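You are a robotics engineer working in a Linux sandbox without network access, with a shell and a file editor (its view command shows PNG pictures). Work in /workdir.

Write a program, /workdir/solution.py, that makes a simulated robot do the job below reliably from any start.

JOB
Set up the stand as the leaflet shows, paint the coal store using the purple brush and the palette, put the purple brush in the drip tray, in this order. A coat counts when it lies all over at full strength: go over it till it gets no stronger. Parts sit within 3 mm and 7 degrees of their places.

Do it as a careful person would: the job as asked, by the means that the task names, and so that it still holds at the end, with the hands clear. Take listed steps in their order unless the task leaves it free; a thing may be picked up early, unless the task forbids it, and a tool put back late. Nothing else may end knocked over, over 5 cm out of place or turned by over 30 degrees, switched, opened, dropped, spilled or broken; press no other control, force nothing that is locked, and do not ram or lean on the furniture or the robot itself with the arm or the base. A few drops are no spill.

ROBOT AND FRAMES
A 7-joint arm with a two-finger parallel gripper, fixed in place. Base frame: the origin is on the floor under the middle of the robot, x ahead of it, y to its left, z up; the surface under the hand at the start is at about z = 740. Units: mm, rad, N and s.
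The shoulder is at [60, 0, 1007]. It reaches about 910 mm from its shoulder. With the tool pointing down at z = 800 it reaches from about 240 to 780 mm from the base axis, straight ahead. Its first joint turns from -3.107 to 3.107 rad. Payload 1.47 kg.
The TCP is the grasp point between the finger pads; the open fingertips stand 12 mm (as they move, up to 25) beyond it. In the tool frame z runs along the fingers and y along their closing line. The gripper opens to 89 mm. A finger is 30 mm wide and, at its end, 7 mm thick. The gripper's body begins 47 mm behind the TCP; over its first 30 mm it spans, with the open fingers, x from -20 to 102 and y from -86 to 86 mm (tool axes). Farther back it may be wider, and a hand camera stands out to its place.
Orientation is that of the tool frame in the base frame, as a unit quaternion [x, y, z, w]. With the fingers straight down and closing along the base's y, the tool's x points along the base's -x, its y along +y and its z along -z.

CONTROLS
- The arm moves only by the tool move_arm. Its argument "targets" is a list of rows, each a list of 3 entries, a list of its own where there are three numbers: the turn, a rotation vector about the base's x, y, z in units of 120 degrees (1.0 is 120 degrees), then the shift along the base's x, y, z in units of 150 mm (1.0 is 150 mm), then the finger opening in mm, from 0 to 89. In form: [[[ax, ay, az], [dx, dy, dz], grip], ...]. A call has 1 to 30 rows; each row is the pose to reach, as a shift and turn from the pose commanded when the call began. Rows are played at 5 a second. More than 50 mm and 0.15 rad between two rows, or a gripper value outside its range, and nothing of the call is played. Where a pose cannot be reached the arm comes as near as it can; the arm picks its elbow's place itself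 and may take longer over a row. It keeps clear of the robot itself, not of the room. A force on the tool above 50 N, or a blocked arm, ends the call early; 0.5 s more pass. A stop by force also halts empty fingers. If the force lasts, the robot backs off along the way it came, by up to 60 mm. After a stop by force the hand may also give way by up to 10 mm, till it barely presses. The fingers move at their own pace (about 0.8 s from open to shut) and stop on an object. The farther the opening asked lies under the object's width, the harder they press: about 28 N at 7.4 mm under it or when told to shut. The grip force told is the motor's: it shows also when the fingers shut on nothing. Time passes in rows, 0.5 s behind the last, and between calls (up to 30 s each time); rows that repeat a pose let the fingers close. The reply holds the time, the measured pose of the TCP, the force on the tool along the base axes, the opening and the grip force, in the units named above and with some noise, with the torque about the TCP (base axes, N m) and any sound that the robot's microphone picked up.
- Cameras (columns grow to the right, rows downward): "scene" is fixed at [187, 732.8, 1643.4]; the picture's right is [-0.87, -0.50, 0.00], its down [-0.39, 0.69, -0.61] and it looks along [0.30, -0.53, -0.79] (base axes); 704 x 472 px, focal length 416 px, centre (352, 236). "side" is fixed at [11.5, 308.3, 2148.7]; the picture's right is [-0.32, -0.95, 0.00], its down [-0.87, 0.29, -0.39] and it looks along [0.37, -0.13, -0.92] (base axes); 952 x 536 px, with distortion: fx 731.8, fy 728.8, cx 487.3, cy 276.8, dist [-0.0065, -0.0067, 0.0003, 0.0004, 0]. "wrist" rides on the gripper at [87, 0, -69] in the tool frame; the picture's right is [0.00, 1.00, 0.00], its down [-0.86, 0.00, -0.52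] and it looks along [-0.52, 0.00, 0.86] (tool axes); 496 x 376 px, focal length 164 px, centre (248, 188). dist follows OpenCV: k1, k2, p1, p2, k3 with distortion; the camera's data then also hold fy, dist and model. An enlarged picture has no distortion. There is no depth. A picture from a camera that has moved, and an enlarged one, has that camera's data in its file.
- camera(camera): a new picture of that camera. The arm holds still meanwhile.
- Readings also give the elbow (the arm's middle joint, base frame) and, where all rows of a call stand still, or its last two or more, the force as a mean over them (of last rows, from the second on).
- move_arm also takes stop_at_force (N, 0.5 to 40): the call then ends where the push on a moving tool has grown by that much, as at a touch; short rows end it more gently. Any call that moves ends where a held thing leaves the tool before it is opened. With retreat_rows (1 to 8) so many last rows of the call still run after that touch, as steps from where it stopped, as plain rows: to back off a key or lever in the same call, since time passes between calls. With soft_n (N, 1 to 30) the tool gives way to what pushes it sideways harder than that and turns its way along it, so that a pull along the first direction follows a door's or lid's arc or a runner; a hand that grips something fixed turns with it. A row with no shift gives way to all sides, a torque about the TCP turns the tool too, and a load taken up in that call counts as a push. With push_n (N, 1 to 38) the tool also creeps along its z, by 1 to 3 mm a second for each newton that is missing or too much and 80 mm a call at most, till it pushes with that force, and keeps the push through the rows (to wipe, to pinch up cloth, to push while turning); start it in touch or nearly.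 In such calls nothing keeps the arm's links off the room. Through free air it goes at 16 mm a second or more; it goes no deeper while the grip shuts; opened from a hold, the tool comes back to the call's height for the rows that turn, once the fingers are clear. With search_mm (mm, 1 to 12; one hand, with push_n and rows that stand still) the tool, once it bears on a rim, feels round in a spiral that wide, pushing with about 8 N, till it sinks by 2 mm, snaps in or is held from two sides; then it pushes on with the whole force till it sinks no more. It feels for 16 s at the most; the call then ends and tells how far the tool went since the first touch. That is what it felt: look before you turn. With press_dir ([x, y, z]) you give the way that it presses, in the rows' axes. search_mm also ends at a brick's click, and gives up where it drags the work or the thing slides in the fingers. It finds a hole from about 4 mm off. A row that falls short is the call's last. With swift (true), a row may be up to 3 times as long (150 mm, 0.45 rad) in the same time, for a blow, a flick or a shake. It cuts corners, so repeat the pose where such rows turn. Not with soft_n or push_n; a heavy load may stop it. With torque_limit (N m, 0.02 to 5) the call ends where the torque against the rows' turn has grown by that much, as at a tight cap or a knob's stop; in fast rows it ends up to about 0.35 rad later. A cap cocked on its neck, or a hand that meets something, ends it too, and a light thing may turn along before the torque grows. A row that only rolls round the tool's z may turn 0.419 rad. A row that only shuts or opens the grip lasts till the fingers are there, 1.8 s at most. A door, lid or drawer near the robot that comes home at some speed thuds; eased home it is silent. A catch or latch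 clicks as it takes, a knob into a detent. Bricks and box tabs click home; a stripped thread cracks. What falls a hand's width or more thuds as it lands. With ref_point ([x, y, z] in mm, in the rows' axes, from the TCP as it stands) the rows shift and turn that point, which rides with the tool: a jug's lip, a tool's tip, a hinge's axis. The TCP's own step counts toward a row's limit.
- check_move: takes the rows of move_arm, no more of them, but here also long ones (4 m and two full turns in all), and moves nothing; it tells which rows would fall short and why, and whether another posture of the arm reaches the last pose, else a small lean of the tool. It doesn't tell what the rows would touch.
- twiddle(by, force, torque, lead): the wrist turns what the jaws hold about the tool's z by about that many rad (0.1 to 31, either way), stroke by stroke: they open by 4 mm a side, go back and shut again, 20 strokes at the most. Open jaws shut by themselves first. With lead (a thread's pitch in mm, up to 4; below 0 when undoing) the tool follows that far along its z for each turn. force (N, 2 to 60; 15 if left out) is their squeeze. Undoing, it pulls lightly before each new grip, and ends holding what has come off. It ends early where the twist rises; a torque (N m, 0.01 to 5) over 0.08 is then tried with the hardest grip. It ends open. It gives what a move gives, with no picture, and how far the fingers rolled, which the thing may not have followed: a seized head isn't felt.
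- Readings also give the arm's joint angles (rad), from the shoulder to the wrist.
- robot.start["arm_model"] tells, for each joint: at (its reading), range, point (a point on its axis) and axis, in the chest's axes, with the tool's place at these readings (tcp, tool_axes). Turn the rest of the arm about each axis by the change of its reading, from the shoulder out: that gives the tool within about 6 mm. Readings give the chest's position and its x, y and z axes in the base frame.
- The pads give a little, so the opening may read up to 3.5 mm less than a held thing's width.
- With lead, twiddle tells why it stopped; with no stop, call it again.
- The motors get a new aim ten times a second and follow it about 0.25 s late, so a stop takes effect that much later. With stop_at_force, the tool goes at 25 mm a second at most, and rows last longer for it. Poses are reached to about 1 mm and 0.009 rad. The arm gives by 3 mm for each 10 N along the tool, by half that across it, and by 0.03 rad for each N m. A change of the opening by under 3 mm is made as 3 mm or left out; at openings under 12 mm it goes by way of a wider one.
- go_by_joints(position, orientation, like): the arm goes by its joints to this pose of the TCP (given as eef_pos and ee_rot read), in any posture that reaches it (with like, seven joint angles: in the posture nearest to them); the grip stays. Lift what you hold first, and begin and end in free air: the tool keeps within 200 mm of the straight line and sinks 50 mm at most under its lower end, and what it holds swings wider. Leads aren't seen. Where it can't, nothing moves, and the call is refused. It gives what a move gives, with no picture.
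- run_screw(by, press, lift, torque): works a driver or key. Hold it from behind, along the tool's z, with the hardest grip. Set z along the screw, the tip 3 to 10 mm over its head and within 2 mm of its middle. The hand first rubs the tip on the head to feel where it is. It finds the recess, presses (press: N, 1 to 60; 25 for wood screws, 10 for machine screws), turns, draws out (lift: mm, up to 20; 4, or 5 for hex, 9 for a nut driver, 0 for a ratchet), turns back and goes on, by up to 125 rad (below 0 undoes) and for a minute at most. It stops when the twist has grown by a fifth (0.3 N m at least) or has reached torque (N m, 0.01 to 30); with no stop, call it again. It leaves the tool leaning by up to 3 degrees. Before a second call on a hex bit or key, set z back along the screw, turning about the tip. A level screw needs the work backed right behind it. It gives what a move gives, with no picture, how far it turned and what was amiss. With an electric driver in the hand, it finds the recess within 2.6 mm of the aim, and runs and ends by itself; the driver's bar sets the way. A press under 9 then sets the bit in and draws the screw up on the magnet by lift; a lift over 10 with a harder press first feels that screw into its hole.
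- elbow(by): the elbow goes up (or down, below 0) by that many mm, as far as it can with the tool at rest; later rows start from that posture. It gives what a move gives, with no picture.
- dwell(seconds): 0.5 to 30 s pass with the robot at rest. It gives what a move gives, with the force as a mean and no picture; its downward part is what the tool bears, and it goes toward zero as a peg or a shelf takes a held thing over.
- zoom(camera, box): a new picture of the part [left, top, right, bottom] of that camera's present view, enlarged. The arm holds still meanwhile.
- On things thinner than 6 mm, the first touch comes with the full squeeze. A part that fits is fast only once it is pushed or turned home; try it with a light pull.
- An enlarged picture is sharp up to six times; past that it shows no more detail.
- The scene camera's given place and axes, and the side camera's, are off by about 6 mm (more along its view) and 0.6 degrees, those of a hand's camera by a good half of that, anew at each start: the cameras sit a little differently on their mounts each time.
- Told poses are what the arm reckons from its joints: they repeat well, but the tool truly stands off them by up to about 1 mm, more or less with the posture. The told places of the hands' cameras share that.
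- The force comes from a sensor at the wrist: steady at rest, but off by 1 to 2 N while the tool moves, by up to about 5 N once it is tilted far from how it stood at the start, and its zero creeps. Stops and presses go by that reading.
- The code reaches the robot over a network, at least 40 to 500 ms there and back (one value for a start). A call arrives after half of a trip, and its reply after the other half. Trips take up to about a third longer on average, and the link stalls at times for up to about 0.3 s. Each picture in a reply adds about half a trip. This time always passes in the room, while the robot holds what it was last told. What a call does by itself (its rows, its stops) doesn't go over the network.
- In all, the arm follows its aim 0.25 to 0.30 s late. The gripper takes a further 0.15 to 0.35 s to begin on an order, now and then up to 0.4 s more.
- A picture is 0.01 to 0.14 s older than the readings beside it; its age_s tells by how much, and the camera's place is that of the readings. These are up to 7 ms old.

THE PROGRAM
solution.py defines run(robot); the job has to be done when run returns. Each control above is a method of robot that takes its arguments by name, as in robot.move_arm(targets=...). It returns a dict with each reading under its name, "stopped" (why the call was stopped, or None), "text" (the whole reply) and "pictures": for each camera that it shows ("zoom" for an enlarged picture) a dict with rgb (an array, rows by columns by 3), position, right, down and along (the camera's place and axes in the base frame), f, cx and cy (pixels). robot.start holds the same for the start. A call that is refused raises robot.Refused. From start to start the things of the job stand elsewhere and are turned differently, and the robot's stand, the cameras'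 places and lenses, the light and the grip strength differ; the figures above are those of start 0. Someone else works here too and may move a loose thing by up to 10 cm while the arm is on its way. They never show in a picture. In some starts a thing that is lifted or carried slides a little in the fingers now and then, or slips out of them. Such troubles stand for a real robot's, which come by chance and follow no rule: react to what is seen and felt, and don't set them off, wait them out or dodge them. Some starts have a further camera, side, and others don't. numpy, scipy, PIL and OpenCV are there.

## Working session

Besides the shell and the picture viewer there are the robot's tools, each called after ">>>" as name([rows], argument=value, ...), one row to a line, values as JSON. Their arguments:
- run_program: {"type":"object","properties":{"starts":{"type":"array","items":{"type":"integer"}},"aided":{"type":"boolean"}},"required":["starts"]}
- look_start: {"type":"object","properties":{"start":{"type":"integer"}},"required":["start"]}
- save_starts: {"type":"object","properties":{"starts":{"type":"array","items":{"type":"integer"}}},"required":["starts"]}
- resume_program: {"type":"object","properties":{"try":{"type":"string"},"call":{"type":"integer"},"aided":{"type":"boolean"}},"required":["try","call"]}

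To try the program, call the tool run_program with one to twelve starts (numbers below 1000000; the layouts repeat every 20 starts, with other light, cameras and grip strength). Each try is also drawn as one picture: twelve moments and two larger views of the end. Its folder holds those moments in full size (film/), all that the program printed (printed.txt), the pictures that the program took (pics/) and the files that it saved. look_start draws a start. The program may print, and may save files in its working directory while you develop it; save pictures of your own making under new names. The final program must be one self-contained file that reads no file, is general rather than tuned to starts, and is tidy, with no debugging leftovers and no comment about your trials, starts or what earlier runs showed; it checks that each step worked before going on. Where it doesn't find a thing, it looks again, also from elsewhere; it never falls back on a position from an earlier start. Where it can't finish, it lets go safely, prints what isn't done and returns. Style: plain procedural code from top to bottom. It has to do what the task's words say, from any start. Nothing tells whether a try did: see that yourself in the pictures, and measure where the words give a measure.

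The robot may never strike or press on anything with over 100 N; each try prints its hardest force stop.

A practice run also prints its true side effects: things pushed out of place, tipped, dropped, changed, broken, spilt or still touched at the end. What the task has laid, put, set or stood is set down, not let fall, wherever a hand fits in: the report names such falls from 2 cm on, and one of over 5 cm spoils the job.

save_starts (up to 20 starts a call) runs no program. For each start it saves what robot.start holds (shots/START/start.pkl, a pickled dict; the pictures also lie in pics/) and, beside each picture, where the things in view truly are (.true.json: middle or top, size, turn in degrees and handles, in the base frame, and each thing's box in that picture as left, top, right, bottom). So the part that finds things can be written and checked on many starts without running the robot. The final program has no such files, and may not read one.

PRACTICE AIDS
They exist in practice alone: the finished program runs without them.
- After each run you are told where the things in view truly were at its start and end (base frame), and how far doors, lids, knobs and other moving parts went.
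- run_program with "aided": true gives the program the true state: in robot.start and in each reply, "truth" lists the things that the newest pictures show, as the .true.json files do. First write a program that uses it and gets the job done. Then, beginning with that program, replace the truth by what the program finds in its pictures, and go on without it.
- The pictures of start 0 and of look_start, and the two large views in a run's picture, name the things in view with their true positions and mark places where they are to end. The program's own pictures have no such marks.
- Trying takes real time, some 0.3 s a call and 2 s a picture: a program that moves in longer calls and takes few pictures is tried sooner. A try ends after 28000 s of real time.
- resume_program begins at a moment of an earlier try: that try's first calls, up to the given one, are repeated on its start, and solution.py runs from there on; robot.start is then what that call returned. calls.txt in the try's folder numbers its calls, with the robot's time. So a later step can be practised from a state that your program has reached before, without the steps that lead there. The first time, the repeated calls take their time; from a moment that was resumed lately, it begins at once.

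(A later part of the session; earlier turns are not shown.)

```bash
cd /workdir && cat dev/p2_stand.py dev/p3_parts.py
```

```text
# ---------------------------------------------------------------- finding the stand

def overhead(target, height, sideways=0, tilts=(10, 20, 30, 40, 0)):
    """A reachable pose and posture with the hand's camera over a point, or as near as it gets."""
    heading = bearing_from_shoulder(target)
    out = pose(rz=heading)[:3, 0]
    goals = []
    for back, tilt in product((0, -40, 40, -80, 80, 130, 180, 240, 300), tilts):
        T = pose(rz=heading) @ pose(ry=-tilt) @ hand(sideways)
        T[:3, 3] = target + [0, 0, height] - back * out - (T @ NOMINAL_CAMERA)[:3, 3]
        goals.append(T)
    q, ok = inverse(goals)
    if not ok.any():
        raise Trouble("no pose to look from")
    return goals[ok.argmax()], q[ok.argmax()]


def stand_guesses(pics):
    """Places where something of the stand's colour and size lies, the likeliest first."""
    xs = np.arange(-1000, 1000, 5.0)
    guesses = []
    for pic in pics:
        image, valid = plan_view(pic, pose(z=TABLE_Z), xs, xs, STAND_TOP)
        colour = log_colour(image)
        colour -= np.median(colour[valid], axis=0)
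        wood = (valid & (colour[..., 2] < -0.16) & (colour[..., 1] > -0.03) & (colour[..., 0] > -0.3)).astype(np.float32)
        for yaw in range(0, 180, 5):
            kernel = np.zeros((81, 81), np.float32)
            for w, d, value in ((350, 200, -1.0), (304, 156, 1.0)):
                cv2.fillConvexPoly(kernel, np.int32(apply(pose(rz=yaw), oblong(w, d, 0))[:, :2] / 5 + 40.5), value)
            _, score, _, (i, j) = cv2.minMaxLoc(cv2.filter2D(wood, -1, kernel) / (kernel > 0).sum())
            guesses.append((score, xs[i], xs[j], yaw))
    distinct = []
    for score, x, y, yaw in sorted(guesses, reverse=True):
        if score > 0.25 and all(norm(T[:2, 3] - [x, y]) > 80 for T in distinct):
            distinct.append(pose(x, y, TABLE_Z, rz=yaw))
    return distinct[:3]


def find_stand():
    pics = [picture(raw, S.mount if name == "wrist" else None) for name, raw in S.robot.start["pictures"].items()]
    for heading in (None, 0, 50, -50, 100, -100):
        if heading is not None:
            swing(*overhead(apply(pose(rz=heading), [550, 0, TABLE_Z]), 460))
            pics = [zoom(248, 188, 1)]
        for guess in stand_guesses(pics):
            swing(*overhead(guess[:3, 3], 420))
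            pic = photo(apply(guess, STAND.solids[0]), 70)
            guess = min(stand_guesses([pic]) or [guess], key=lambda T: norm((T - guess)[:3, 3]))
            fits = [fit(STAND, guess @ pose(rz=yaw), [pic], (18, 18, 4, 0, 0, 7)) for yaw in (0, 180)]
            S.stand, share = max(fits, key=lambda found: found[1])
            note("stand", [round(f[1], 2) for f in fits], S.stand[:3, 3], bearing(S.stand[:, 0]))
            if share > 0.6:
                return
    raise Trouble("the stand was not found")


def calibrate():
    """Find how the camera really sits on the hand, from views of the stand all round."""
    pics, poses = [], []
    for sideways, tilt, x in ((-140, 10, 0), (-70, -20, 60), (0, 25, 0), (70, -20, -60), (140, 10, 0)):
        goal, q = overhead(apply(S.stand, [x, -70, 0]), 330, sideways, (tilt, tilt + 10, tilt + 20, tilt + 30))
        swing(goal, q)
        pic = photo(apply(S.stand, STAND.solids[0]), 15)
        T, share = fit(STAND, S.stand, [pic], (12, 12, 6, 0, 0, 2))
        note("calibration view", share, T[:3, 3])
        if share > 0.5:
            pics.append(pic)
            poses.append(T)
    if len(pics) < 3:
        raise Trouble("the stand cannot be seen well enough")
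    for reach in (3, 2):
        marks = []
        for pic, T in zip(pics, poses):
            points, uv, normals = seen_edges(STAND, T, pic)
            offsets, weights = edge_offsets(pic, uv, normals, reach)
            marks.append((apply(inv(T), points), uv + offsets[:, None] * normals, normals * weights[:, None]))

        def misfit(x):
            stand = S.stand @ pose(*x[6:9], rz=x[9])
            rows = [[(stand[2, 3] - TABLE_Z) * 2]]
            for pic, (points, uv, normals) in zip(pics, marks):
                pic.frame = pic.tool @ S.mount @ pose(*x[:6])
                rows.append(((project(pic, apply(stand, points)) - uv) * normals).sum(1))
            return np.concatenate(rows)

        x = least_squares(misfit, np.zeros(10), loss="soft_l1", f_scale=0.4).x
        note("calibration", x, np.median(abs(misfit(x))))
        misfit(x)
        S.mount, S.stand = S.mount @ pose(*x[:6]), S.stand @ pose(*x[6:9], rz=x[9])
        poses = [S.stand] * len(pics)
    note("mount", S.mount[:3, 3], turn_of(inv(NOMINAL_CAMERA) @ S.mount), "stand", S.stand[:3, 3], bearing(S.stand[:, 0]))
    return pics


def survey(spots):
    """Pictures of the table from high over several spots of the stand's frame."""
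    pics = []
    for x, y in spots:
        swing(*overhead(apply(S.stand, [x, y, 0]), 420))
        pics += [zoom(u, v, 2.1) for u in (140, 356) for v in (60, 200)]
    return pics


# ---------------------------------------------------------------- finding the parts

UPRIGHT = np.eye(4)
RACK_Z = 16  # of a brush on its rack
XS, YS = np.arange(-480, 560, 1.5), np.arange(-290, 300, 1.5)  # the part of the table that is searched
TILTS = (0, 15, -15, 30, -30, 45, -45, 56, 66, -56, 120, 135, -135)


def resting(shape, rx=0, ry=0):
    """A shape turned so and lying on the plane z = 0, its middle over the origin."""
    T = pose(rx=rx, ry=ry) @ pose(z=-shape.corners[:, 2].max() / 2)
    return raised(T, -apply(T, shape.corners)[:, 2].min())


def part(name, shape, level, probe, colour, place=None, period=0, grips=(), grip_z=0, sinks=0,
         falls=(), flank=None, tilts=TILTS):
    """A loose thing.

    level: the height of its outline; probe, colour: points on its top and their colour against the
    stand's wood; place: where its foot belongs in the stand's frame; period: the turn after which it
    looks the same (0 if round); grips: (heading, width) pairs; sinks: how deep its socket is;
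    falls: the turns about x and y after which it may lie, showing the colour flank;
    tilts: how the hand may lean against it.
    """
    radius, height = shape.corners[:, :2].max(0).min() / 2, shape.corners[:, 2].max()
    return SimpleNamespace(**locals(), T=None, home=None, done=False, lost=False, dropped=False, doubted=False,
                           rests=[UPRIGHT] * (shape is not BRUSH) + [resting(shape, *turn) for turn in falls],
                           core=np.vstack([ring(radius, z, n=6) for z in np.array([0.1, 0.15, 0.4, 0.65, 0.7, 0.8, 0.9]) * min(height, 118)]))


def all_round(width):
    return [(heading, width) for heading in range(0, 360, 15)]


def four_ways(w, d):
    return [(0, d), (180, d), (90, w), (270, w)]


def brush(name, colour, place, grip_z, headings, tilts):
    return part(name, BRUSH, 0, ring(2, 20), colour, place, 0, [(heading, 9.5) for heading in headings], grip_z, 18, [(0, 90)], None, tilts)


def list_things():
    """The parts, in the leaflet's steps, and the other things of the job."""
    side, end, over = (0, 90), (90, 0), (0, 180)
    pots = [part(f"{name} pot", POT, 69, ring(7, 70), colour, (x, 50, 8), 0, all_round(34), 42, 14, [side, over])
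            for name, x, colour in (("brown", -90, (-0.91, 0.34, 0.09)), ("red", -30, (-0.52, 0.66, -0.02)),
                                    ("cream", 30, (0.27, -0.14, 0.15)), ("grey", 90, (-0.16, -0.18, 0.37)))]
    sponge = part("sponge", SPONGE, 29, ring(6, 30), (-0.26, -0.48, -0.62), (-134, 50, 14), 180, four_ways(20, 32), 20, 8, [side, end])
    cups = [part("thimble cup", CUP, 26, ring(13, 24), (-0.75, -0.69, 0.31), (-126, y, 14), 0, all_round(29), 20, 8,
                 [(0, 85), over], (-0.2, -0.67, 0.36)) for y in (-10, -56)]
    S.palette = part("palette", PALETTE, 16, ring(9, 18), (-0.55, 0.66, -0.29), (62, -32, 16), 180, four_ways(42, 52), 10, 6,
                     [side, end, over], (-0.55, 0.2, 0.05))
    beaker = part("beaker", BEAKER, 48, ring(20.5, 48), (0.2, -0.19, 0.34), (-62, -32, 12), 0, all_round(44), 38, 10, [side, over])
    handle = part("handle", HANDLE, 46, ring(12, 48), (-0.13, 0.05, 0.01), (0, -44, 5), 90, all_round(34), 40, 17, [side], (-0.2, 0.08, -0.1))
    cradle = part("cradle", CRADLE, 14, ring(17, 10), (-0.78, -0.07, 0.32), (0, -44, 53), 180, four_ways(54, 68), 7, 9, [side, end, over])
    S.store = part("coal store", STORE, 50, ring(12, 58), (-0.75, -0.16, 0.43), (0, -44, 63), 360, four_ways(49, 60), 45, 4,
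                   [(0, 88), end, (0, 144)], (-1.4, 0.35, 0.05))
    brushes = [brush("red brush", (-0.55, 1.15, 0.15), (130, y, 4), 74, (0, 12, -12, 168, 180, 192), (-40, -48, -56, 58, 66, 90))
               for y in (8, -48)]
    S.steps = [pots, [sponge, *cups, S.palette, beaker, handle], [cradle], [S.store], brushes]
    S.parts = sum(S.steps, [])
    S.brush = brush("purple brush", (-0.28, 0.4, 1.1), None, 58, (0, 12, -12), (105, 110, 115, 90))
    S.tray = part("drip tray", TRAY, 12, ring(12, 4), (0.37, -0.19, 0.33), period=180)
    S.things = [*S.parts, S.brush, S.tray]


def stands(T):
    return T[2, 2] > 0.8


def leaning(T):
    """Ways in which a part may be caught askew in the socket where it would stand at T."""
    return [T @ pose(z=16, rz=heading) @ pose(ry=lean) @ pose(z=-13, rz=-heading) for lean in (18, 36) for heading in range(0, 360, 45)]


def looks(item, T):
    """Points of a part that rests as at T, and the colours that may be seen at them from above."""
    if stands(T):
        return apply(T, item.probe), item.colour
    return apply(T, item.core), np.linspace(item.flank or item.colour, item.colour, 4)[:3]


def colour_at(pics, points, blockers=()):
    """The colour of some points in the pictures that show them, leaving out glare."""
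    seen = []
    for pic in pics:
        uv = project(pic, points)
        keep = in_view(pic, uv) & ~hidden(points, pic.frame[:3, 3], [*pic.blockers, *blockers], 1)
        seen.append(log_colour(sample(pic.rgb, uv[None])[0, keep]))
    seen = np.vstack(seen)
    return np.median(seen[seen[:, 0] <= np.quantile(seen[:, 0], 0.6)], axis=0) if len(seen) else np.full(3, 9.0)


def colour_gap(seen, expected):
    weights = np.float32([0.4, 1, 1])
    return np.min([norm((seen - np.float32(S.wood + colour)) * weights, axis=-1) / (0.6 + norm(colour * weights))
                   for colour in np.unique(np.atleast_2d(expected), axis=0)], axis=0)


def layer(pics, xs, ys, z):
    """The edges and the colours that the pictures agree on at one height."""
    field, colour, count = (np.zeros((len(ys), len(xs), k), np.float32) for k in (2, 3, 1))
    for pic in pics:
        image, valid = plan_view(pic, S.stand, xs, ys, z)
        x, y, w, h = cv2.boundingRect(valid.astype(np.uint8))
        if w:
            box = np.s_[y:y + h, x:x + w]
            field[box] += edge_field(image[box], 0.7) * valid[box][..., None]
            colour[box] += image[box] * valid[box][..., None]
            count[box] += valid[box][..., None]
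    return field / (count + 0.5), log_colour(colour / np.maximum(count, 1))


def standing_guesses(item, pics, count=3, xs=XS, ys=YS):
    """The poses on the table where a thing's outline and colour fit the pictures best."""
    field, colour = layer(pics, xs, ys, item.level)
    step, edges = xs[1] - xs[0], item.shape.edges
    edges = edges[(abs(edges[:, 2] - item.level) < 2.5) & (abs(edges[:, 5]) < np.where(edges[:, 12] > 0, 0.6, 0.03))]
    half = int(norm(edges[:, :2], axis=1).max() / step) + 2

    def spread_over(image, points, weights):
        kernel = np.zeros((2 * half + 1,) * 2, np.float32)
        np.add.at(kernel, tuple(np.rint(points[:, 1::-1] / step + half).astype(int).T), weights / len(points))
        return cv2.filter2D(np.ascontiguousarray(image), -1, kernel, borderType=cv2.BORDER_CONSTANT)

    yaws = range(-20, 21) if item.shape is LEAFLET else range(0, 180, 3) if item.period > 90 else [0]
    scores = np.array([sum(spread_over(field[..., k], apply(pose(rz=yaw), edges[:, :3]), doubled(apply(pose(rz=yaw + 90), edges[:, 3:6]))[:, k])
                           for k in (0, 1)) for yaw in yaws])
    score = scores.max(0) - np.maximum(colour_gap(spread_over(colour, item.probe, 1), item.colour) - 0.08, 0)
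    for _ in range(count):
        _, best, _, (i, j) = cv2.minMaxLoc(score)
        if best > 0.1:
            yield S.stand @ pose(xs[i], ys[j], rz=yaws[scores[:, j, i].argmax()])
        cv2.circle(score, (i, j), int(20 / step), -1, -1)


def fallen_guesses(item, pics):
    """The poses, in any rest and at any height, that fit best where the table has changed since the first look,
    each with how far its score lags behind the best."""
    levels = np.arange(0, 100, 5)
    field, colour = map(np.array, zip(*[layer(pics, XS, YS, z) for z in levels]))
    change = colour - [layer(S.first_look, XS, YS, z)[1] for z in levels]
    change = np.minimum(norm(change - np.median(change[2], axis=(0, 1)), axis=-1) / 0.25, 1)
    field = field.reshape(-1, 2)

    def cells(points):
        return np.rint(points / [XS[1] - XS[0], YS[1] - YS[0], 5]).astype(int) @ [1, len(XS), len(XS) * len(YS)]

    found = []
    for rest in item.rests:
        E = item.shape.edges
        up = E[:, 6:9] @ rest[2, :3] > 0.01, E[:, 9:12] @ rest[2, :3] > 0.01
        E = E[np.where(E[:, 12] > 0, up[0] | up[1], up[0] != up[1]) & (abs(E[:, 3:6] @ rest[2, :3]) < 0.7)]
        E = E[apply(rest, E[:, :3])[:, 2] > middle(item, rest)[2] - 3]
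        E = E[::len(E) // 60 + 1]
        merit = (0.5 * change - np.clip(colour_gap(colour, looks(item, rest)[1]) - 0.1, 0, 0.5)).ravel()
        for support in (0, 11, STAND_TOP):
            z = middle(item, rest)[2] + support
            j, i = np.nonzero(cv2.blur(change[round(z / 5)], (9, 9)) > 0.5)
            i, j = i[(i + j) % 2 == 0], j[(i + j) % 2 == 0]
            spots = (j * len(XS) + i)[:, None]
            for yaw in range(0, 360, round(350 / item.height) if item.period or abs(rest[2, 2]) < 0.9 else 360)[:len(spots)]:
                T = pose(z=support, rz=yaw) @ rest
                across = apply(pose(rz=90), E[:, 3:6] @ T[:3, :3].T)[:, :2]
                directions = doubled(across / norm(across, axis=1, keepdims=True)).astype(np.float32)
                score = np.einsum("pnk,nk->p", field.take(spots + cells(apply(T, E[:, :3])), 0, mode="clip"), directions) / len(E)
                score += merit.take(spots + cells(looks(item, T)[0]), mode="clip").mean(1)
                for _ in range(3):
                    k = score.argmax()
                    found.append((score[k], S.stand @ pose(XS[i[k]], YS[j[k]]) @ T))
                    score[np.hypot(i - i[k], j - j[k]) < 20] = -1
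    guesses, ends = [], [[0, 0, 0], [0, 0, item.height]]
    for score, T in sorted(found, key=lambda entry: -entry[0]):
        if len(guesses) < 10 and all(abs(apply(T - U, ends)).max() > 9 for _, U in guesses) and is_free(item, T):
            guesses.append((score, T))
    return [(score - guesses[0][0], T) for score, T in guesses]


def best_views(pics, shape, T, count=4):
    """The pictures that show the most of a shape, and show it largest."""
    worth = [len(seen_edges(shape, T, pic)[0]) * (pic.f / norm((pic.frame - T)[:3, 3])) ** 0.5 for pic in pics]
    return [pics[i] for i in np.argsort(worth)[::-1][:count] if worth[i] > 0]


def others(item):
    return [other for other in S.things if other is not item and other.T is not None]


def middle(item, T):
    return apply(T, [0, 0, item.height / 2])


def blockers_of(item, near):
    """The solids that may hide something near a point."""
    return [planes for other in others(item) if norm(middle(other, other.T)[:2] - near[:2]) < 150
            for planes in placed_planes(other.shape, other.T)] + placed_planes(STAND, raised(S.stand, -1))


def fit_part(item, T, *arguments, **options):
    """Fit a part near T. The handle's round body says nothing about its square peg, so that is tried at every turn."""
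    yaws = range(-45, 45, 15) if item.shape is HANDLE and stands(T) else [0]
    return max((fit(item.shape, T @ pose(rz=yaw), *arguments, **options) for yaw in yaws), key=lambda found: found[1])


def refit(item, T, pics, dropped, reach):
    """Fit a part that rests near T. One that was dropped may lean on something."""
    pics, blockers = best_views(pics, item.shape, T), blockers_of(item, T[:3, 3])
    if abs(T[2, 2]) < 0.9:
        about, spread = pose(*middle(item, T), rz=bearing(T[:, 2])), [3 * reach, reach, 0.7, 0, 0.5, reach * 100 / item.height]
    else:
        about, spread = T, [reach, reach, 0.7, 0, 0, 8 if item.shape is HANDLE else 1.5 * reach * (item.period > 0)]
    level = fit_part(item, T, pics, spread, about, blockers)
    if not dropped:
        return level
    spread[2:5] = 1.5 * reach, 3 * reach * (item.period > 90 or about is T), 3 * reach
    askew = fit(item.shape, level[0], pics, spread, pose(*middle(item, level[0]), rz=bearing(about[:, 0])), blockers)
    return askew if askew[1] > level[1] + 0.06 else level


def likeness(item, T, pics, dropped, reach=4):
    """A part fitted near T, and how well edges and colour agree that it is there."""
    T, share = refit(item, T, pics, dropped, reach)
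    probe, expected = looks(item, T)
    return T, share - 1.5 * max(0, colour_gap(colour_at(pics, probe, blockers_of(item, T[:3, 3])), expected) - 0.12)


def is_free(item, T):
    """Whether no other thing is known to be at this place."""
    points = apply(T, item.core)
    return not any(((points @ planes[:, :3].T + planes[:, 3]).max(1) < 2).mean() > 0.1
                   for other in others(item) for planes in placed_planes(other.shape, other.T))


def racked_guesses(item, pics):
    """A brush on its rack is a bar of its handle's colour, with the bright ferrule and the tan bristles beyond one end."""
    colour = layer(pics, XS, YS, RACK_Z - 2)[1]

    def along(T, z0, z1):
        points = apply(T, np.linspace([0, 0, z0], [0, 0, z1]))
        return sample(colour, (points[None, :, :2] - [XS[0], YS[0]]) / (XS[1] - XS[0]))[0].mean(0)

    count, labels = cv2.connectedComponents((colour_gap(colour, item.colour) < 0.25).astype(np.uint8))
    for label in range(1, count):
        j, i = np.nonzero(labels == label)
        (x, y), size, angle = cv2.minAreaRect(np.c_[XS[i], YS[j]].astype(np.float32))
        if 90 < max(size) < 125 and min(size) < 16:
            ways = [pose(x, y, RACK_Z, rz=angle + 90 * (size[1] > size[0]) + flip) @ pose(-55.7, ry=90) for flip in (0, 180)]
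            yield S.stand @ max(ways, key=lambda T: along(T, 116, 132) @ [1, 0, 1] - along(T, 138, 145)[2])


def at_home(item, T):
    return norm((T - item.home)[:3, 3]) < 15


def edges_in_sight(item, T, pics):
    blockers = blockers_of(item, T[:3, 3])
    return max((len(seen_edges(item.shape, T, pic, blockers)[0]) for pic in best_views(pics, item.shape, T)), default=0)


def right_way_up(item, T, share, pic, reach):
    """From afar a part that was lost looks much the same turned over. A near picture tells which way
    explains more of its edges, or whether the palette's paint is on top."""
    if not item.lost or item.shape is SPONGE:
        return T, share
    fits = (T, share), refit(item, T @ pose(z=item.height, rx=180), [pic], True, reach)
    if item is S.palette and abs(T[2, 2]) > 0.8:
        upright, over = fits if stands(T) else fits[::-1]
        centre, corners = (colour_at([pic], apply(upright[0], points)) for points in (item.probe, oblong(32, 42, 16)))
        note("   paint on top", centre[1] - corners[1])
        return upright if centre[1] - corners[1] > 0.25 else over
    same, over = (max(0, share - 0.55) * edges_in_sight(item, T, [pic]) for T, share in fits)
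    note("   way up", same, over)
    return fits[int(over > same + 8)]


def pick_guess(item, pics, guesses, dropped, least=0.42):
    """Of the guesses that fit, the one that explains the most edges: that evidence, its pose, and dropped."""
    best = 0, None, False
    for bonus, guess in guesses:
        if is_free(item, guess):
            T, score = likeness(item, guess, pics, dropped)
            evidence = (score + bonus - 0.2) * edges_in_sight(item, T, pics)
            note("  candidate", item.name, dropped, score, apply(inv(S.stand), middle(item, T)), np.degrees(np.arccos(T[2, 2].clip(-1, 1))).round(), evidence, bonus)
            if score > least and evidence > best[0]:
                best = evidence, T, dropped
    return best


def locate(item, pics):
    """Look for a thing in the pictures, as things are laid out and, after the first look, also as it may have fallen."""
    if item.shape is BRUSH:
        guesses = [(0.5, T) for T in racked_guesses(item, pics) if item.home is None or at_home(item, T)]
        best = pick_guess(item, pics, guesses, False, 0.2)
        item.home = best[1] if item.home is None else item.home
    else:
        best = pick_guess(item, pics, [(0.08, T) for T in standing_guesses(item, pics)], False)
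    item.lost = pics is not S.first_look and item is not S.tray
    if item.lost:
        places = [S.stand @ pose(*twin.place) for twin in S.parts if twin.shape is item.shape]
        places = [(-0.05 * (U is not T), U) for T in places if is_free(item, T) for U in [T, *leaning(T)]]
        best = max(best, pick_guess(item, pics, fallen_guesses(item, pics) + places, True), key=lambda found: found[0])
    _, item.T, item.dropped = best


def located(item):
    if item.T is None:
        raise Trouble(f"the {item.name} was not found")
    return item


def find_leaflet(pics):
    board = part("leaflet", LEAFLET, 5, ring(10, 16, y=20), (0.35, -0.17, 0.3))
    for spots in ([], [(-120, 130), (120, 130)]):
        pics = pics + survey(spots)
        for T in standing_guesses(board, pics, 40, np.arange(-400, 400, 1.5), np.arange(80, 300, 1.5)):
            views = best_views(pics, LEAFLET, T, 6)
            fits = [fit(LEAFLET, T @ pose(x, y), views, (20, 7, 0, 0, 0, 3)) for x, y in product((-15, 15), (-5, 5, 15))]
            S.leaflet, share = max(fits, key=lambda found: found[1])
            note("leaflet", share, [round(f[1], 2) for f in fits])
            if share > 0.5:
                return
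    raise Trouble("the leaflet was not found")
```

```bash
cd /workdir && cat dev/p4_room.py; sed -n 1,200p dev/p5_hands.py
```

```text
# ---------------------------------------------------------------- keeping clear

MARGINS = (1, 3, 6, 12, 24)
MAP_CORNER, MAP_CELL, MAP_SIZE = np.array([-700, -500]), 2, (550, 700)
NEIGHBOURS = [block(300, 204, 0, 28, -492, 31), block(230, 150, 0, 50, -580, -155), block(44, 32, 0, 35, -417, -109),
              block(32, 20, 0, 24, -416, -181), block(70, 50, 0, 16, 418, -112), apply(pose(-590, 159), LEAFLET.solids[0])]


def map_room(without=None):
    """Height maps of all that is on the table, one for each margin to be kept."""
    to_stand = inv(S.stand)
    board = apply(to_stand @ S.leaflet, LEAFLET.solids[0] * [1.03, 1, 1] - [0, 4, 0])
    racks = [apply(to_stand @ item.home, block(30, 22, z - 4.5, z + 4.5, 12)) for item in S.things if item.home is not None for z in (33, 102)]
    racks += [np.minimum(np.vstack([a, b]), [np.inf, np.inf, 12]) for a, b in combinations(racks, 2) if norm(a[0] - b[0]) < 50]
    solids = STAND.solids + racks + NEIGHBOURS + [board]
    solids += [apply(to_stand @ other.T, solid) for other in others(without) for solid in other.shape.solids]
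    heights = np.zeros(MAP_SIZE, np.float32)
    for corners in solids:
        mask = np.zeros(MAP_SIZE, np.uint8)
        cv2.fillConvexPoly(mask, cv2.convexHull(np.int32((corners[:, :2] - MAP_CORNER) / MAP_CELL * 16)), 1, shift=4)
        j, i = np.nonzero(mask)
        tops = ConvexHull(corners).equations
        tops = tops[tops[:, 2] > 0.4]
        z = (-(np.c_[i, j] * MAP_CELL + MAP_CORNER) @ tops[:, :2].T - tops[:, 3]) / tops[:, 2]
        heights[j, i] = np.maximum(heights[j, i], np.minimum(z.min(1), corners[:, 2].max()))
    S.maps = [cv2.dilate(heights, cv2.getStructuringElement(cv2.MORPH_ELLIPSE, (margin // MAP_CELL * 2 + 1,) * 2))
              for margin in MARGINS]


@lru_cache(None)
def hand_points(opening):
    """Points all over the hand, its camera and the wrist, in the tool's frame."""
    points = []
    camera, wrist = block(86, 52, -135, -47, 62), turned((48, -300), (48, -150), n=12)
    socket = np.vstack([block(70, 70, -170, -95, -36), oblong(42, 70, -46)])
    for corners in gripper_solids(opening) + [camera, socket, wrist]:
        step = 4 if corners[:, 2].max() > 0 else 9
        grid = np.array(list(product(*[np.linspace(a, b, int((b - a) / step) + 2) for a, b in zip(corners.min(0), corners.max(0))])))
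        planes = ConvexHull(corners).equations
        depth = (grid @ planes[:, :3].T + planes[:, 3]).max(1)
        points += [grid[(depth < 0.01) & (depth > -0.8 * step)], make_shape([corners], step=step).edges[:, :3], corners]
    return np.vstack(points)


def moving_points():
    """Points all over the hand and what it holds, in the tool's frame."""
    if S.held is None:
        return hand_points(int(S.grip))
    return np.vstack([hand_points(int(S.width)), apply(S.hold, S.held.shape.edges[::3, :3])])


def room(poses, points, above=1.0):
    """For each pose, how many of the margins these points keep while they stay so far above things."""
    x, y, z = (inv(S.stand) @ np.reshape(poses, (-1, 4, 4)))[:, :3].swapaxes(0, 1) @ np.c_[points, np.ones(len(points))].T
    i, j = (((v - low) / MAP_CELL + 0.5).astype(int).clip(0, n - 1) for v, low, n in zip((x, y), MAP_CORNER, MAP_SIZE[::-1]))
    cells = j * MAP_SIZE[1] + i
    return sum((z - heights.take(cells)).min(1) > above for heights in S.maps)


def arm_is_clear(q):
    """For each posture, whether the wrist and the forearm stay off all that is on the table."""
    pivots = forward(q)[2]
    balls = np.tile(np.eye(4), (5, len(q), 1, 1))
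    balls[..., :3, 3] = np.linspace(pivots[:, 4], (pivots[:, 4] + pivots[:, 3]) / 2, 5)
    return room(balls, turned((52, 0), (37, -37), (0, -52), n=8)).reshape(5, -1).min(0) >= 4


def polar(T, q):
    """A tool pose as bearing, reach, height, the hand's heading against the bearing, and its lean."""
    beta = bearing_from_shoulder(T[:3, 3])
    R = pose(rz=-beta) @ T @ pose(rx=180)
    heading = bearing([R[0, 0] + R[1, 1], R[1, 0] - R[0, 1]])
    heading += 360 * round((-np.degrees(q[6]) - heading) / 360)
    return np.r_[beta, norm(T[:2, 3] - S.pivots[0, :2]), T[2, 3], heading, turn_of(pose(rz=-heading) @ R)[:2]]


def from_polar(rows):
    return np.array([pose(*S.pivots[0, :2], rz=beta) @ pose(reach, 0, z, rz=heading) @ pose(rx=lean_x, ry=lean_y) @ pose(rx=180)
                     for beta, reach, z, heading, lean_x, lean_y in rows])


def arc(a, b, step, turn):
    """Poses from one polar pose to another, at most a step and a turn apart."""
    rough = from_polar(np.linspace(a, b, 13))
    need = max(norm(np.diff(rough[:, :3, 3], axis=0), axis=1).max() / step, norm(turn_of(rough[1:] @ inv(rough[:-1])), axis=1).max() / turn)
    return from_polar(np.linspace(a, b, int(12 * need) + 2))


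def way_up(p, q, height):
    """From a polar pose to a height: straight up as far as the arm gets, then drawn in as far as it has to be."""
    top = np.r_[p[:2], max(p[2], height), p[3:]]
    straight, drawn_in = np.linspace(top, p, 9), np.linspace(top, top - [0, 240, 0, 0, 0, 0], 9)
    ok = inverse(from_polar([*straight, *drawn_in]), q)[1].reshape(2, 9)
    ok[:, -1] = True
    return straight[ok[0].argmax()], drawn_in[ok[1].argmax()]


def find_way(goal, q, points):
    """The lowest free way from here to a pose, as polar poses. The hand is drawn in or levelled only if it has to be."""
    start, end = polar(S.tool, S.joints), polar(goal, q)
    for lean, height in product((1, 0), np.arange(min(start[2], end[2]), TABLE_Z + 450, 15)):
        (up, a), (down, b) = way_up(start, S.joints, height), way_up(end, q, height)
        for reach in (1000, 640, 540, 440):
            stops = start, up, *[np.r_[p[0], min(p[1], reach), p[2:4], lean * p[4:]] for p in (a, b)], down, end
            across = np.vstack([arc(p, r, 12, 6) for p, r in zip(stops[1:4], stops[2:5])])
            if room(across, points, 15).min() >= 4:
                postures, ok = inverse(across[::3], np.linspace(S.joints, q, len(across))[::3])
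                if ok[1:].all() and arm_is_clear(postures).all():
                    return stops
    raise Trouble("there is no free way for the hand")


def follow_way(goal):
    """Go up, over all that is in the way, and down to a pose; return whether the arm could follow."""
    points = moving_points()
    if S.held is not None:  # it may slide down in the fingers
        points = np.vstack([points, apply(inv(S.tool) @ raised(S.tool @ S.hold, -15), S.held.shape.edges[::3, :3])])
    q = inverse(goal)[0][0]
    stops, path = find_way(goal, q, points), []
    for p, r in zip(stops, stops[1:]):
        if abs(p - r).max() > 0.01:
            leg = list(arc(p, r, 40 if S.held is None else 30, 7.5))
            path += leg[1:] + leg[-1:]
    for k in range(0, len(path), 12):
        some = path[k:k + 12]
        if stopped := play([(turn_of(T @ inv(S.tool)), (T - S.tool)[:3, 3]) for T in some]):
            raise Trouble(stopped)
        note("   lag", norm((some[-1] - S.tool)[:3, 3]), norm(turn_of(some[-1] @ inv(S.tool))))
        if norm((some[-1] - S.tool)[:3, 3]) > 8:
            note("FELL SHORT", S.joints)
            return False
        if abs(S.joints[2]) > 0.9:
            note("   elbow before", S.joints, S.reply["elbow"], S.tool[:3, 3])
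            command("elbow", by=200)
    note("travel", len(path), "rows, height", stops[2][2] - TABLE_Z, "joints", S.joints, "planned", q)
    return norm((goal - S.tool)[:3, 3]) < 5


def travel(goal):
    if not follow_way(goal):
        straighten_arm()
        if not follow_way(goal):
            raise Trouble("the hand did not get there")


def rise():
    move(raised(S.tool, max(0, TABLE_Z + 280 - S.tool[2, 3])))


def straighten_arm():
    """Bring the arm back to its elbow-up posture, high over the table."""
    rise()
    swing(*overhead(apply(S.stand, [0, -100, 0]), 420))

# ---------------------------------------------------------------- picking and seating

SPARE = 14  # how much wider than a thing the fingers open
CRAMP = np.array([np.inf, 9, 4, 1.5, 0.5, 0])  # the cost of keeping only so many margins
NO_WAY = SimpleNamespace(cost=np.inf)


def posture_costs(poses, points, lift):
    """How awkward each tool pose is, with the pose so much above it; infinite if it cannot be taken."""
    poses, index = np.unique(np.round(poses, 4) + 0.0, axis=0, return_inverse=True)
    costs = np.zeros(len(poses))
    for some_points in (points[::40], points):
        free = np.flatnonzero(np.isfinite(costs))
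        for some in np.array_split(free, len(free) // 40 + 1):
            costs[some] = CRAMP[room(poses[some], some_points)]
    free = np.isfinite(costs)
    if free.any():
        q, ok = inverse(poses[free])
        ok &= inverse(raised(poses[free], lift), q)[1] & arm_is_clear(q)
        costs[free] += np.where(ok, (q[:, 6] / 2.7) ** 4 + 0.1 * abs(q[:, 6]) + 0.3 * abs(q[:, 4])
                                + 4 * np.maximum(0, 0.95 - q[:, 3]) + 8 * np.maximum(0, 0.55 - q[:, 5]), np.inf)
    return costs[index.ravel()]


def grip_frames(item, width, stances):
    """Tool poses in a part's frame that span a width, and their costs. The part's height is spanned end to end.

    A stance is the hand's tilt against the part, and its shifts across and along the part.
    """
    rim = item.sinks if item.place and item.place[2] < STAND_TOP else 0
    tips = oblong(31, width, tip_reach(width))
    tilt, shift, along = np.transpose(stances)
    G = np.array([pose(x, 0, z) @ hand(0, lean) for lean, x, z in stances])
    cost = abs(tilt) / 25 * (item.shape is not BRUSH) + np.hypot(shift, along) / 8
    sideways = G.copy()
    sideways[:, 2, 3] += np.maximum(item.grip_z, rim + 2 + along - apply(G, tips)[..., 2].min(1))
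    for heading, across in item.grips:
        if width == across:
            lengthwise = 3 if item is S.store else 0.5  # the store's eaves give a poor hold
            yield pose(rz=heading) @ sideways, cost + lengthwise * (width != item.grips[0][1])
        elif width == item.height:
            for side in (90, -90):
                yield pose(z=width / 2, rz=heading) @ pose(rx=side) @ G[abs(tilt) <= 45][:300], cost[abs(tilt) <= 45][:300] + 2


def grips_for(item, width, stances, skews):
    """Ways to take a part across a width as it lies: the tool in the part's frame as it comes and once the
    fingers have pushed the part square to them, and a cost."""
    floor = max(apply(item.T, item.shape.corners)[:, 2].min() - 4.5, TABLE_Z + 1.2)
    tips, E = oblong(31, width, tip_reach(width)), item.shape.edges
    for frames, costs in grip_frames(item, width, stances):
        tools = item.T @ frames
        possible = (abs(tools[:, 2, 1]) < 0.25) & (tools[:, 2, 2] < -0.25)
        for tool, cost in zip(tools[possible], costs[possible]):
            up = [0, 0, 1] - tool[2, 1] * tool[:3, 1]
            tool[:3, 3] += up * max(0, floor - apply(tool, tips)[:, 2].min()) / up[2]
            G = inv(item.T) @ tool
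            x, y, z = apply(inv(G), E[:, :3]).T
            facing = abs(E[:, 6:12].reshape(-1, 2, 3) @ G[:3, 1]).max(1) > 0.92
            touched = (abs(x) < 13) & (abs(y) > width / 2 - np.where(facing, 2.5, 0.6))
            overlap = tip_reach(width) - max(z[touched & (side * y > 0)].min(initial=99) for side in (-1, 1))
            pinch = apply(G, tips).mean(0)
            for skew in skews if overlap > 2.5 and z[abs(x) < 22].min() > -43 else ():
                yield pose(*pinch, rz=skew) @ pose(*-pinch) @ G, G, cost + 20 / overlap + abs(skew) / 2


def plan(item, places, stances=None, skews=(0,), spare=SPARE):
    """The easiest grip that serves both for taking a part and for putting it at one of the places."""
    best, places = NO_WAY, np.array(places)
    for width in {width for _, width in item.grips} | ({item.height} if item.height < 75 else set()):
        ways = [(grip, hold, cost) for grip, hold, cost in grips_for(item, width, stances or [(tilt, 0, 0) for tilt in item.tilts], skews)
                if (places[:, 2] @ hold @ [0, 0, -150, 1]).max() > TABLE_Z + 60]  # the wrist's height at the place
        if not ways:
            continue
        grips, holds, costs = map(np.array, zip(*ways))
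        costs += posture_costs(item.T @ grips, np.vstack([hand_points(width + spare), hand_points(width)]), 60)
        if np.isinf(costs).all():
            continue
        few = np.argsort(costs)[:(1000 if stands(item.T) else 8000) // len(places)]
        grips, holds, costs = grips[few], holds[few], costs[few]
        putting = posture_costs([place @ G for G in holds for place in places], hand_points(width + 8), 50)
        total = costs[:, None] + putting.reshape(len(grips), -1) + (norm(turn_of(places @ inv(item.T)), axis=1) / 180) ** 2
        i, k = np.unravel_index(total.argmin(), total.shape)
        if total[i, k] < best.cost:
            best = SimpleNamespace(cost=total[i, k], grip=grips[i], hold=holds[i], width=width, opening=width + spare, place=places[k])
    if np.isfinite(best.cost):
        note("plan", item.name, best.cost, "tilt", np.degrees(np.arctan2(best.grip[2, 0], -best.grip[2, 2])), "at", best.grip[:3, 3], "width", best.width, best.opening, "place", (inv(S.stand) @ best.place)[:3, 3], bearing((inv(S.stand) @ best.place)[:, 0]))
    return best


def plan_seating(item):
    map_room(item)
    return plan(item, [S.stand @ pose(*item.place, rz=yaw) for yaw in range(0, 360, item.period or 15)])


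def plan_fetching(item, rests=(UPRIGHT,), tight=False):
    """How to bring a part to an open spot of the table within easy reach, or a brush back to its rack.
    In a tight corner the fingers open less and may take it anywhere, even with a corner of their tips."""
    spare, stances = SPARE, list(product(item.tilts, (0, 12, -12, 24, -24), [0]))
    if tight:
        spare, stances = 5, stances + list(np.random.default_rng(0).uniform(-1, 1, (5000, 3)) * [140, 35, 35])
    if item.shape is BRUSH:
        map_room(item)
        return NO_WAY if item.home is None or at_home(item, item.T) else plan(item, [item.home], stances, spare=spare)
    map_room()
    spots = np.array([S.stand @ pose(x, y) for x in range(-300, 301, 20) for y in range(-160, 101, 20)])
    space = sum(room(spots, turned((r, 1), (r / 2, 1), n=16), 0) for r in (35, 50, 65))
    reach = norm(spots[:, :2, 3] - S.pivots[0, :2], axis=1)
    spots = spots[np.argsort(((reach - 520) / 90) ** 2 - space)[:8 // len(rests)]]
    map_room(item)
    return plan(item, [spot @ pose(rz=yaw) @ rest for spot in spots for yaw in range(0, 360, 20) for rest in rests],
                stances, (0, 10, -10) if item.period > 90 and stands(item.T) else (0,), spare)


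def look_at(item, T, margin=12):
    return photo(apply(T, item.shape.corners), margin)


def look_from(eyes, points):
    """Bring the camera, with some points in view, to whichever of these places it gets to most easily, if any."""
    map_room()
    in_room = [planes for other in others(None) for planes in placed_planes(other.shape, other.T)]
    in_room += placed_planes(LEAFLET, S.leaflet) + placed_planes(STAND, S.stand)
    in_hand = [ConvexHull(solid).equations for solid in gripper_solids(S.width)]
    in_hand += placed_planes(S.held.shape, S.hold) if S.held else []
    goals, costs = [], []
    for rank, eye in enumerate(eyes):
        if hidden(points, eye, in_room, -0.5).any():
            continue
        for heading, tilt in product(range(0, 360, 30), (0, 20, 35, -20)):
            T = S.stand @ hand(heading, tilt)
            T[:3, 3] += eye - (T @ S.mount)[:3, 3]
            rays = apply(inv(T @ S.mount), points)
            if (abs(rays[:, :2]) < rays[:, 2:] * [1.25, 0.95]).all() \
                    and not hidden(apply(inv(T), points), S.mount[:3, 3], in_hand, 3).any():
                goals.append(T)
                costs.append(0.4 * rank + norm(turn_of(T @ inv(S.tool))) / 100)
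    if goals:
        costs += posture_costs(raised(np.array(goals), -15), moving_points(), 15)
    if np.isinf(min(costs, default=np.inf)):
        return False
    travel(goals[costs.argmin()])
    return True


def look_closely(item):
    """Bring the camera near a thing, if it can get there."""
    top = apply(item.T, item.shape.corners)[:, 2].max()
    points = ring(5, top + 1, *middle(item, item.T)[:2], n=4)
    return look_from([points[0] + offset for z in (130, 190) for offset in ring(70, z, n=8)], points)


def confirm(item, reach):
    """Measure a thing afresh where it should be."""
    pic = look_at(item, item.T, 10 + reach)
    T, share = right_way_up(item, *refit(item, item.T, [pic], item.dropped, reach), pic, reach)
    debug_fit(item, T, pic)
    note("confirm", item.name, share, (inv(item.T) @ T)[:3, 3], turn_of(inv(item.T) @ T))
    item.T = T if share > 0.46 else None
    if item.T is None:
        raise Trouble(f"the {item.name} is not where it was")


def check_neighbours(item):
    """See that the other loose things in the hand's view are still where they were."""
    pic = zoom(248, 188, 1)
    for other in others(item):
        distance = norm(other.T[:3, 3] - pic.frame[:3, 3])
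        if not other.done and not other.doubted and distance < 350:
            seen = edges_in_sight(other, other.T, [pic])
            if seen > 25:
                share = refit(other, other.T, [pic], other.dropped, 2)[1]
                note("   neighbour", other.name, share, seen, round(distance))
                if share < 0.15:
                    other.T, other.doubted = None, True
                    raise Trouble(f"the {other.name} is not where it was")


def guarded(goal, force=6):
    if move(goal, 10, stop_at_force=force):
        raise Trouble("the hand met something")


def take(item, way):
    grip, width = way.grip, way.width

    def over(gap):
        tool = item.T @ grip
        tips = apply(tool, oblong(31, width, tip_reach(way.opening)))
        return raised(tool, apply(item.T, item.shape.corners)[:, 2].max() + gap - tips[:, 2].min())

    if abs(S.joints[2]) > 1.2 or S.joints[5] < 0.1:
        straighten_arm()
    fingers(way.opening)
    map_room()
    travel(over(max(20, 80 - np.ptp(apply(item.T, item.shape.corners)[:, 2]))))
    planned = item.T
    confirm(item, 6)
    if norm(turn_of(item.T @ inv(planned))) > 12:
```

```bash
cd /workdir && sed -n 201,450p dev/p5_hands.py
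```

```text
        raise Trouble(f"the {item.name} is turned otherwise than it seemed")
    check_neighbours(item)
    guarded(over(6))
    confirm(item, 3)
    guarded(item.T @ grip)
    fingers(width - 8)
    note("gripped", S.width, S.reply["grasp_force"], S.reply["wrist_force"])
    S.taken_from, item.T, item.dropped = item.T, None, False
    if not -(7 if item.shape is SPONGE else 5) < S.width - width < 7:
        raise Trouble(f"the {item.name} is not between the fingers")
    S.held, S.hold = item, inv(S.tool) @ S.taken_from @ grip @ inv(way.hold)
    S.hold[1, 3] -= apply(S.hold, [0, 0, grip[2, 3]])[1]


def fit_held(item, T, pic):
    """A held thing is most likely where it was, else it has slid down a little, else it has swung round the pinch."""
    def near(U, spread, doubt):
        U, share = fit(item.shape, U, [pic], spread, about=pinch)
        return U, share - doubt - 0.015 * max(0, middle(item, U - T)[2] - 1)

    depth = np.clip(apply(inv(T) @ pic.tool, [0, 0, 10])[2], 0, item.height)
    pinch = pose(*apply(T, [0, 0, depth]), rz=bearing(pic.tool[:, 1]) - 90)
    fits = [near(T, (0.4, 0.3, 0.6, 0.3, 0.3, 0.6), 0)]
    fits += [near(raised(T, -slide), (0.6, 0.4, 3, 0.7, 1, 1), 0.1) for slide in (0, 4, 8, 12, 16, 20, 24, -4, -8)]
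    if max(share for _, share in fits) < 0.65:
        fits += [near(pinch @ pose(ry=swing) @ inv(pinch) @ raised(T, -slide), (2, 0.7, 3, 1.5, 6, 2), 0.2)
                 for swing in range(-36, 37, 9) for slide in (0, 6)]
    note("hold", np.array([f[1] for f in fits[:10]]), max([f[1] for f in fits[10:]], default=0))
    return max(fits, key=lambda found: found[1])


def check_hold():
    """Measure how the held thing sits in the fingers."""
    item = S.held
    corners = apply(S.tool @ S.hold, item.shape.corners)
    pic = photo(np.vstack([corners, corners - [0, 0, 15]]), 6)
    T, share = fit_held(item, S.tool @ S.hold, pic)
    note("   moved", (inv(S.tool) @ T)[:3, 3] - S.hold[:3, 3], turn_of(inv(S.tool) @ T @ inv(S.hold)), S.width)
    debug_fit(item, T, pic)
    if share < 0.3:
        raise Trouble(f"the {item.name} is not seen in the fingers")
    S.hold = inv(S.tool) @ T


def aim(item, place):
    """Where the held part has to go, measured from just above that place."""
    local = inv(S.stand) @ place
    held = placed_planes(item.shape, S.tool @ S.hold)
    if item.place[2] > STAND_TOP:
        base = S.parts[S.parts.index(item) - 1]
        T, share = fit(base.shape, base.T, [look_at(base, base.T)], (1.5, 1.5, 1, 0, 0, 3),
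                       blockers=held + blockers_of(base, base.T[:3, 3]))
        note("base here", share, (inv(base.T) @ T)[:3, 3], turn_of(inv(base.T) @ T))
        if 0 < share < 0.2:  # with 0 the held part hides it all
            base.T, base.done = None, False
            raise Trouble(f"the {base.name} is no longer in its place")
        return T @ pose(z=item.place[2] - base.place[2], rz=round(bearing((inv(T) @ place)[:, 0]) / 90) * 90)
    spot = apply(S.stand, [*item.place[:2], STAND_TOP])
    pic = photo(spot, 75)
    stand, share = fit(STAND, S.stand, [pic], (1.5, 1.5, 1, 0, 0, 0.3), S.stand @ local, held + blockers_of(item, spot)[:-1])
    note("stand here", share, (inv(S.stand @ local) @ stand @ local)[:3, 3])
    debug_fit(SimpleNamespace(name="stand", shape=STAND), stand, pic)
    return stand @ local


def press_home():
    """From free air, press down gently, giving way to the sides, till the hand sinks no more."""
    push = max(1, 3 + S.reply["wrist_force"][2])  # the sensor's zero shifts as the hand leans
    for _ in range(6):
        height = S.tool[2, 3]
        stopped = play([(np.zeros(3), np.zeros(3))] * 10, push_n=push, soft_n=1, press_dir=[0, 0, -1])
        note("  pressed", height - S.tool[2, 3], S.reply["wrist_force"], S.reply.get("mean force"), stopped)
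        if height - S.tool[2, 3] < 1:
            break


def release(spare=8):
    S.held = None
    fingers(S.width + spare)
    move(raised(S.tool, 45), 10)


def set_down(place):
    """Put what is held down on something flat."""
    item = S.held
    map_room()
    travel(raised(place, 40) @ inv(S.hold))
    check_hold()
    if not move(raised(place, 2) @ inv(S.hold), 4, stop_at_force=2):
        press_home()
    release(4 if item.shape is BRUSH else 8)  # opened wider, the fingers would jam in the drip tray
    item.T = place


def plan_detour(item, good_enough):
    """The best way to put a part down in the open: standing if that is easy, else perhaps on its side."""
    on_side = [rest @ pose(rz=spin) for rest in item.rests if abs(rest[2, 2]) < 0.5
               for spin in range(0, 360, min(item.period, 180) or 45)]
    best = NO_WAY
    for tight, rests in product((False, True), [[UPRIGHT]] + [on_side] * (not stands(item.T))):
        way = plan_fetching(item, rests, tight)
        best = min(best, SimpleNamespace(**{**vars(way), "cost": way.cost + 2 * tight + 4 * (rests is on_side)}), key=lambda way: way.cost)
        if best.cost < 11 or good_enough:
            break
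    return best


def drag_clear(item):
    """Where the fingers cannot get round a part, press their tips on it and draw it towards more room."""
    fingers(0)
    map_room(item)
    body, centre = apply(item.T, item.shape.edges[:, :3]), middle(item, item.T)
    top = pose(*body[body[:, 2] > body[:, 2].max() - 2].mean(0))
    tools = np.array([top @ hand(heading, tilt) @ pose(z=-tip_reach(0)) for tilt in (0, 20) for heading in range(0, 360, 30)])
    shifts = np.vstack([ring(r, 0, n=24) for r in (15, 25, 35, 50)])
    around = np.vstack([ring(item.radius * 2 + r, 0, n=16) for r in (6, 12, 18)]) + centre - [0, 0, 4]
    for shift in sorted(shifts, key=lambda shift: -room([pose(*point + shift) for point in around], np.zeros((1, 3))).sum()):
        way = np.array([pose(*step) for step in np.linspace(0, shift, 6)])
        if room(way, 0.8 * body + 0.2 * centre, 0).min() > 0:
            costs = posture_costs((way[:, None] @ tools).reshape(-1, 4, 4), hand_points(0), 50).reshape(6, -1).max(0)
            if np.isfinite(costs.min()):
                break
    else:
        raise Trouble(f"there is no way to hold the {item.name}")
    note("drag", item.name, shift @ S.stand[:3, :3], costs.min())
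    map_room()
    travel(raised(tools[costs.argmin()], 25))
    if not move(raised(S.tool, -22), 10, stop_at_force=2):
        press_home()
    move(pose(*shift) @ S.tool, 3, stop_at_force=8)
    item.T = None
    raise Trouble(f"the {item.name} had to be drawn clear")


def make_ready(item, planner):
    """The way to take a part for its next use. If it lies badly for that, it is first put down elsewhere."""
    if item.dropped and look_closely(item):
        confirm(item, 6)
    way = planner(item)
    for limit in (6, 14, np.inf):
        if way.cost < limit:
            break
        detour = plan_detour(item, way.cost < 14)
        if way.cost <= detour.cost + 3:
            break
        take(item, detour)
        set_down(detour.place)
        confirm(item, 9)
        way = planner(item)
    if np.isinf(way.cost):
        drag_clear(item)
    return way


def seat(item, place):
    """Lower the held part into its socket. If it bears on the rim, try again a little off, first along the line of sight."""
    map_room()
    for miss in [(0, 0, 0), (0, 0, 0), (1.5, 0, 0), (-1.5, 0, 0), (0, 1.5, 0), (0, -1.5, 0), (3, 0, 0), (-3, 0, 0), *ring(2.4, 0, n=8)]:
        travel(raised(place, item.sinks + 35) @ inv(S.hold))
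        check_hold()
        target = aim(item, place)
        miss = apply(pose(rz=bearing(S.tool[:, 1]) - 90), miss)
        if not move(pose(*miss) @ raised(target, item.sinks + 2) @ inv(S.hold), 10, stop_at_force=3):
            note("  free", S.reply["wrist_force"], S.reply.get("mean force"))
            press_home()
        note("seating", miss, (inv(target) @ S.tool @ S.hold)[:3, 3], turn_of(inv(target) @ S.tool @ S.hold))
        if (inv(target) @ S.tool @ S.hold)[2, 3] < 2.5:
            break
    else:
        raise Trouble(f"the {item.name} does not go into its place")
    release()
    check_seat(item, target)


def check_seat(item, target):
    """See that a part stands level and deep in its place."""
    pic = look_at(item, target, 16)
    blockers = blockers_of(item, target[:3, 3])
    lean, turn = 4 if item.shape is BRUSH else 1, 8 if item.shape is HANDLE else 3 * (item.period > 0)
    level = fit_part(item, target, [pic], (1.2, 1.2, 0.7, lean, lean, turn), blockers=blockers)
    askew = max((fit(item.shape, T, [pic], (4, 4, 5, 12, 12, 2 * turn), blockers=blockers)
                 for T in [raised(target, 3)] + leaning(target) * (level[1] < 0.6)), key=lambda found: found[1])
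    note("seated", level[1], (inv(target) @ level[0])[:3, 3], turn_of(inv(target) @ level[0]), "or", askew[1], (inv(target) @ askew[0])[:3, 3], turn_of(inv(target) @ askew[0]))
    T, share = right_way_up(item, *(level if level[1] > askew[1] - 0.06 else askew), pic, 2)
    debug_fit(item, T, pic)
    error = inv(target) @ T
    item.done = share > 0.47 and error[2, 3] < 3 and norm(turn_of(error)[:2]) < 4 + lean and abs(turn_of(error)[2]) < 6
    item.T, item.dropped = level[0] if item.done else T if share > 0.47 else None, not item.done
    note_truth(item)
    if not item.done:
        raise Trouble(f"the {item.name} does not sit in its place")


def inspect_stand():
    """See from above that the seated parts still sit; where that leaves doubt, look from near."""
    rise()
    pics = survey([(-70, -60), (70, -60)])
    for item, above in zip(S.parts, S.parts[1:] + [None]):
        covered = above is not None and above.done and above.place[2] > STAND_TOP
        if item.done and not covered: note("inspect", item.name, likeness(item, item.T, pics, False, 1.5)[1])
        if item.done and not covered and likeness(item, item.T, pics, False, 1.5)[1] < 0.5 and look_closely(item):
            check_seat(item, item.T)
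    S.inspected = True


def get_clear():
    """Set down what is held, where it was taken if possible, and lift the hand."""
    item = S.held
    if item is not None:
        try:
            map_room()
            travel(raised(S.taken_from, 35) @ inv(S.hold))
        except Trouble:
            pass
        move(raised(S.tool, TABLE_Z - apply(S.tool @ S.hold, item.shape.corners)[:, 2].min() - 3), 4, stop_at_force=2)
    release()
    straighten_arm()


def is_tape(pic, T):
    """Whether a picture shows the yellow tape at the foot of the front gable of a store that stands at T."""
    colour = colour_at([pic], apply(T, TAPE)) - S.wood
    note("tape?", colour)
    return colour[2] < -0.7


def look_at_gable(T):
    """A picture of the front gable of a store that stands at T, if it can be had."""
    eyes = [apply(T, [x, -y, z]) for y, z in ((150, 110), (160, 150), (170, 190), (150, 220), (220, 280)) for x in (0, 60, -60)]
    return photo(apply(T, GABLE), 15) if look_from(eyes, apply(T, GABLE)) else None


def plan_store(store):
    """The coal store is seated only once it stands and a look at one gable has told which is the taped one."""
    for T in sorted([store.T, store.T @ pose(rz=180)], key=lambda T: norm(apply(T, [0, -99, 0]) - S.pivots[0])):
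        if stands(T) and (pic := look_at_gable(T)):
            store.T = T
            confirm(store, 6)
            if not is_tape(pic, store.T):
                store.T = store.T @ pose(rz=180)
            return plan_seating(store)
    return NO_WAY
```

```bash
cd /workdir && ls | head -80; find . -iname "*leaf*" | head
```

```text
build.sh
dev
dev_bak1
dev_bak2
dev_bak3
dev_bak4
dev_bak5
dev_bak6
lg.sh
mont.py
pics
resume.txt
runs
shots
solution.py
start0
sv
tmp_m.png
tmp_map.png
./dev_bak4/t_leaf.py
./dev_bak4/t_leaf2.py
./dev/t_leaf.py
./dev/t_leaf2.py
./dev_bak1/t_leaf.py
./dev_bak5/t_leaf.py
./dev_bak5/t_leaf2.py
./dev_bak2/t_leaf.py
./dev_bak3/t_leaf.py
./dev_bak6/t_leaf.py
```

```bash
cd /workdir && ls pics | head -40; ls runs | head -8; ls runs/001*/pics runs/002*/pics | head -60
```

```text
a.png
leafA.png
leafB.png
mos.png
002_start0
003_start0
004_start0
005_start0
006_start0
007_start0
008_start0
009_start0
runs/002_start0/pics:
000_scene.json
000_scene.png
000_side.json
000_side.png
000_wrist.json
000_wrist.png
001_zoom.json
001_zoom.pngls: cannot access 'runs/001*/pics': No such file or directory
```

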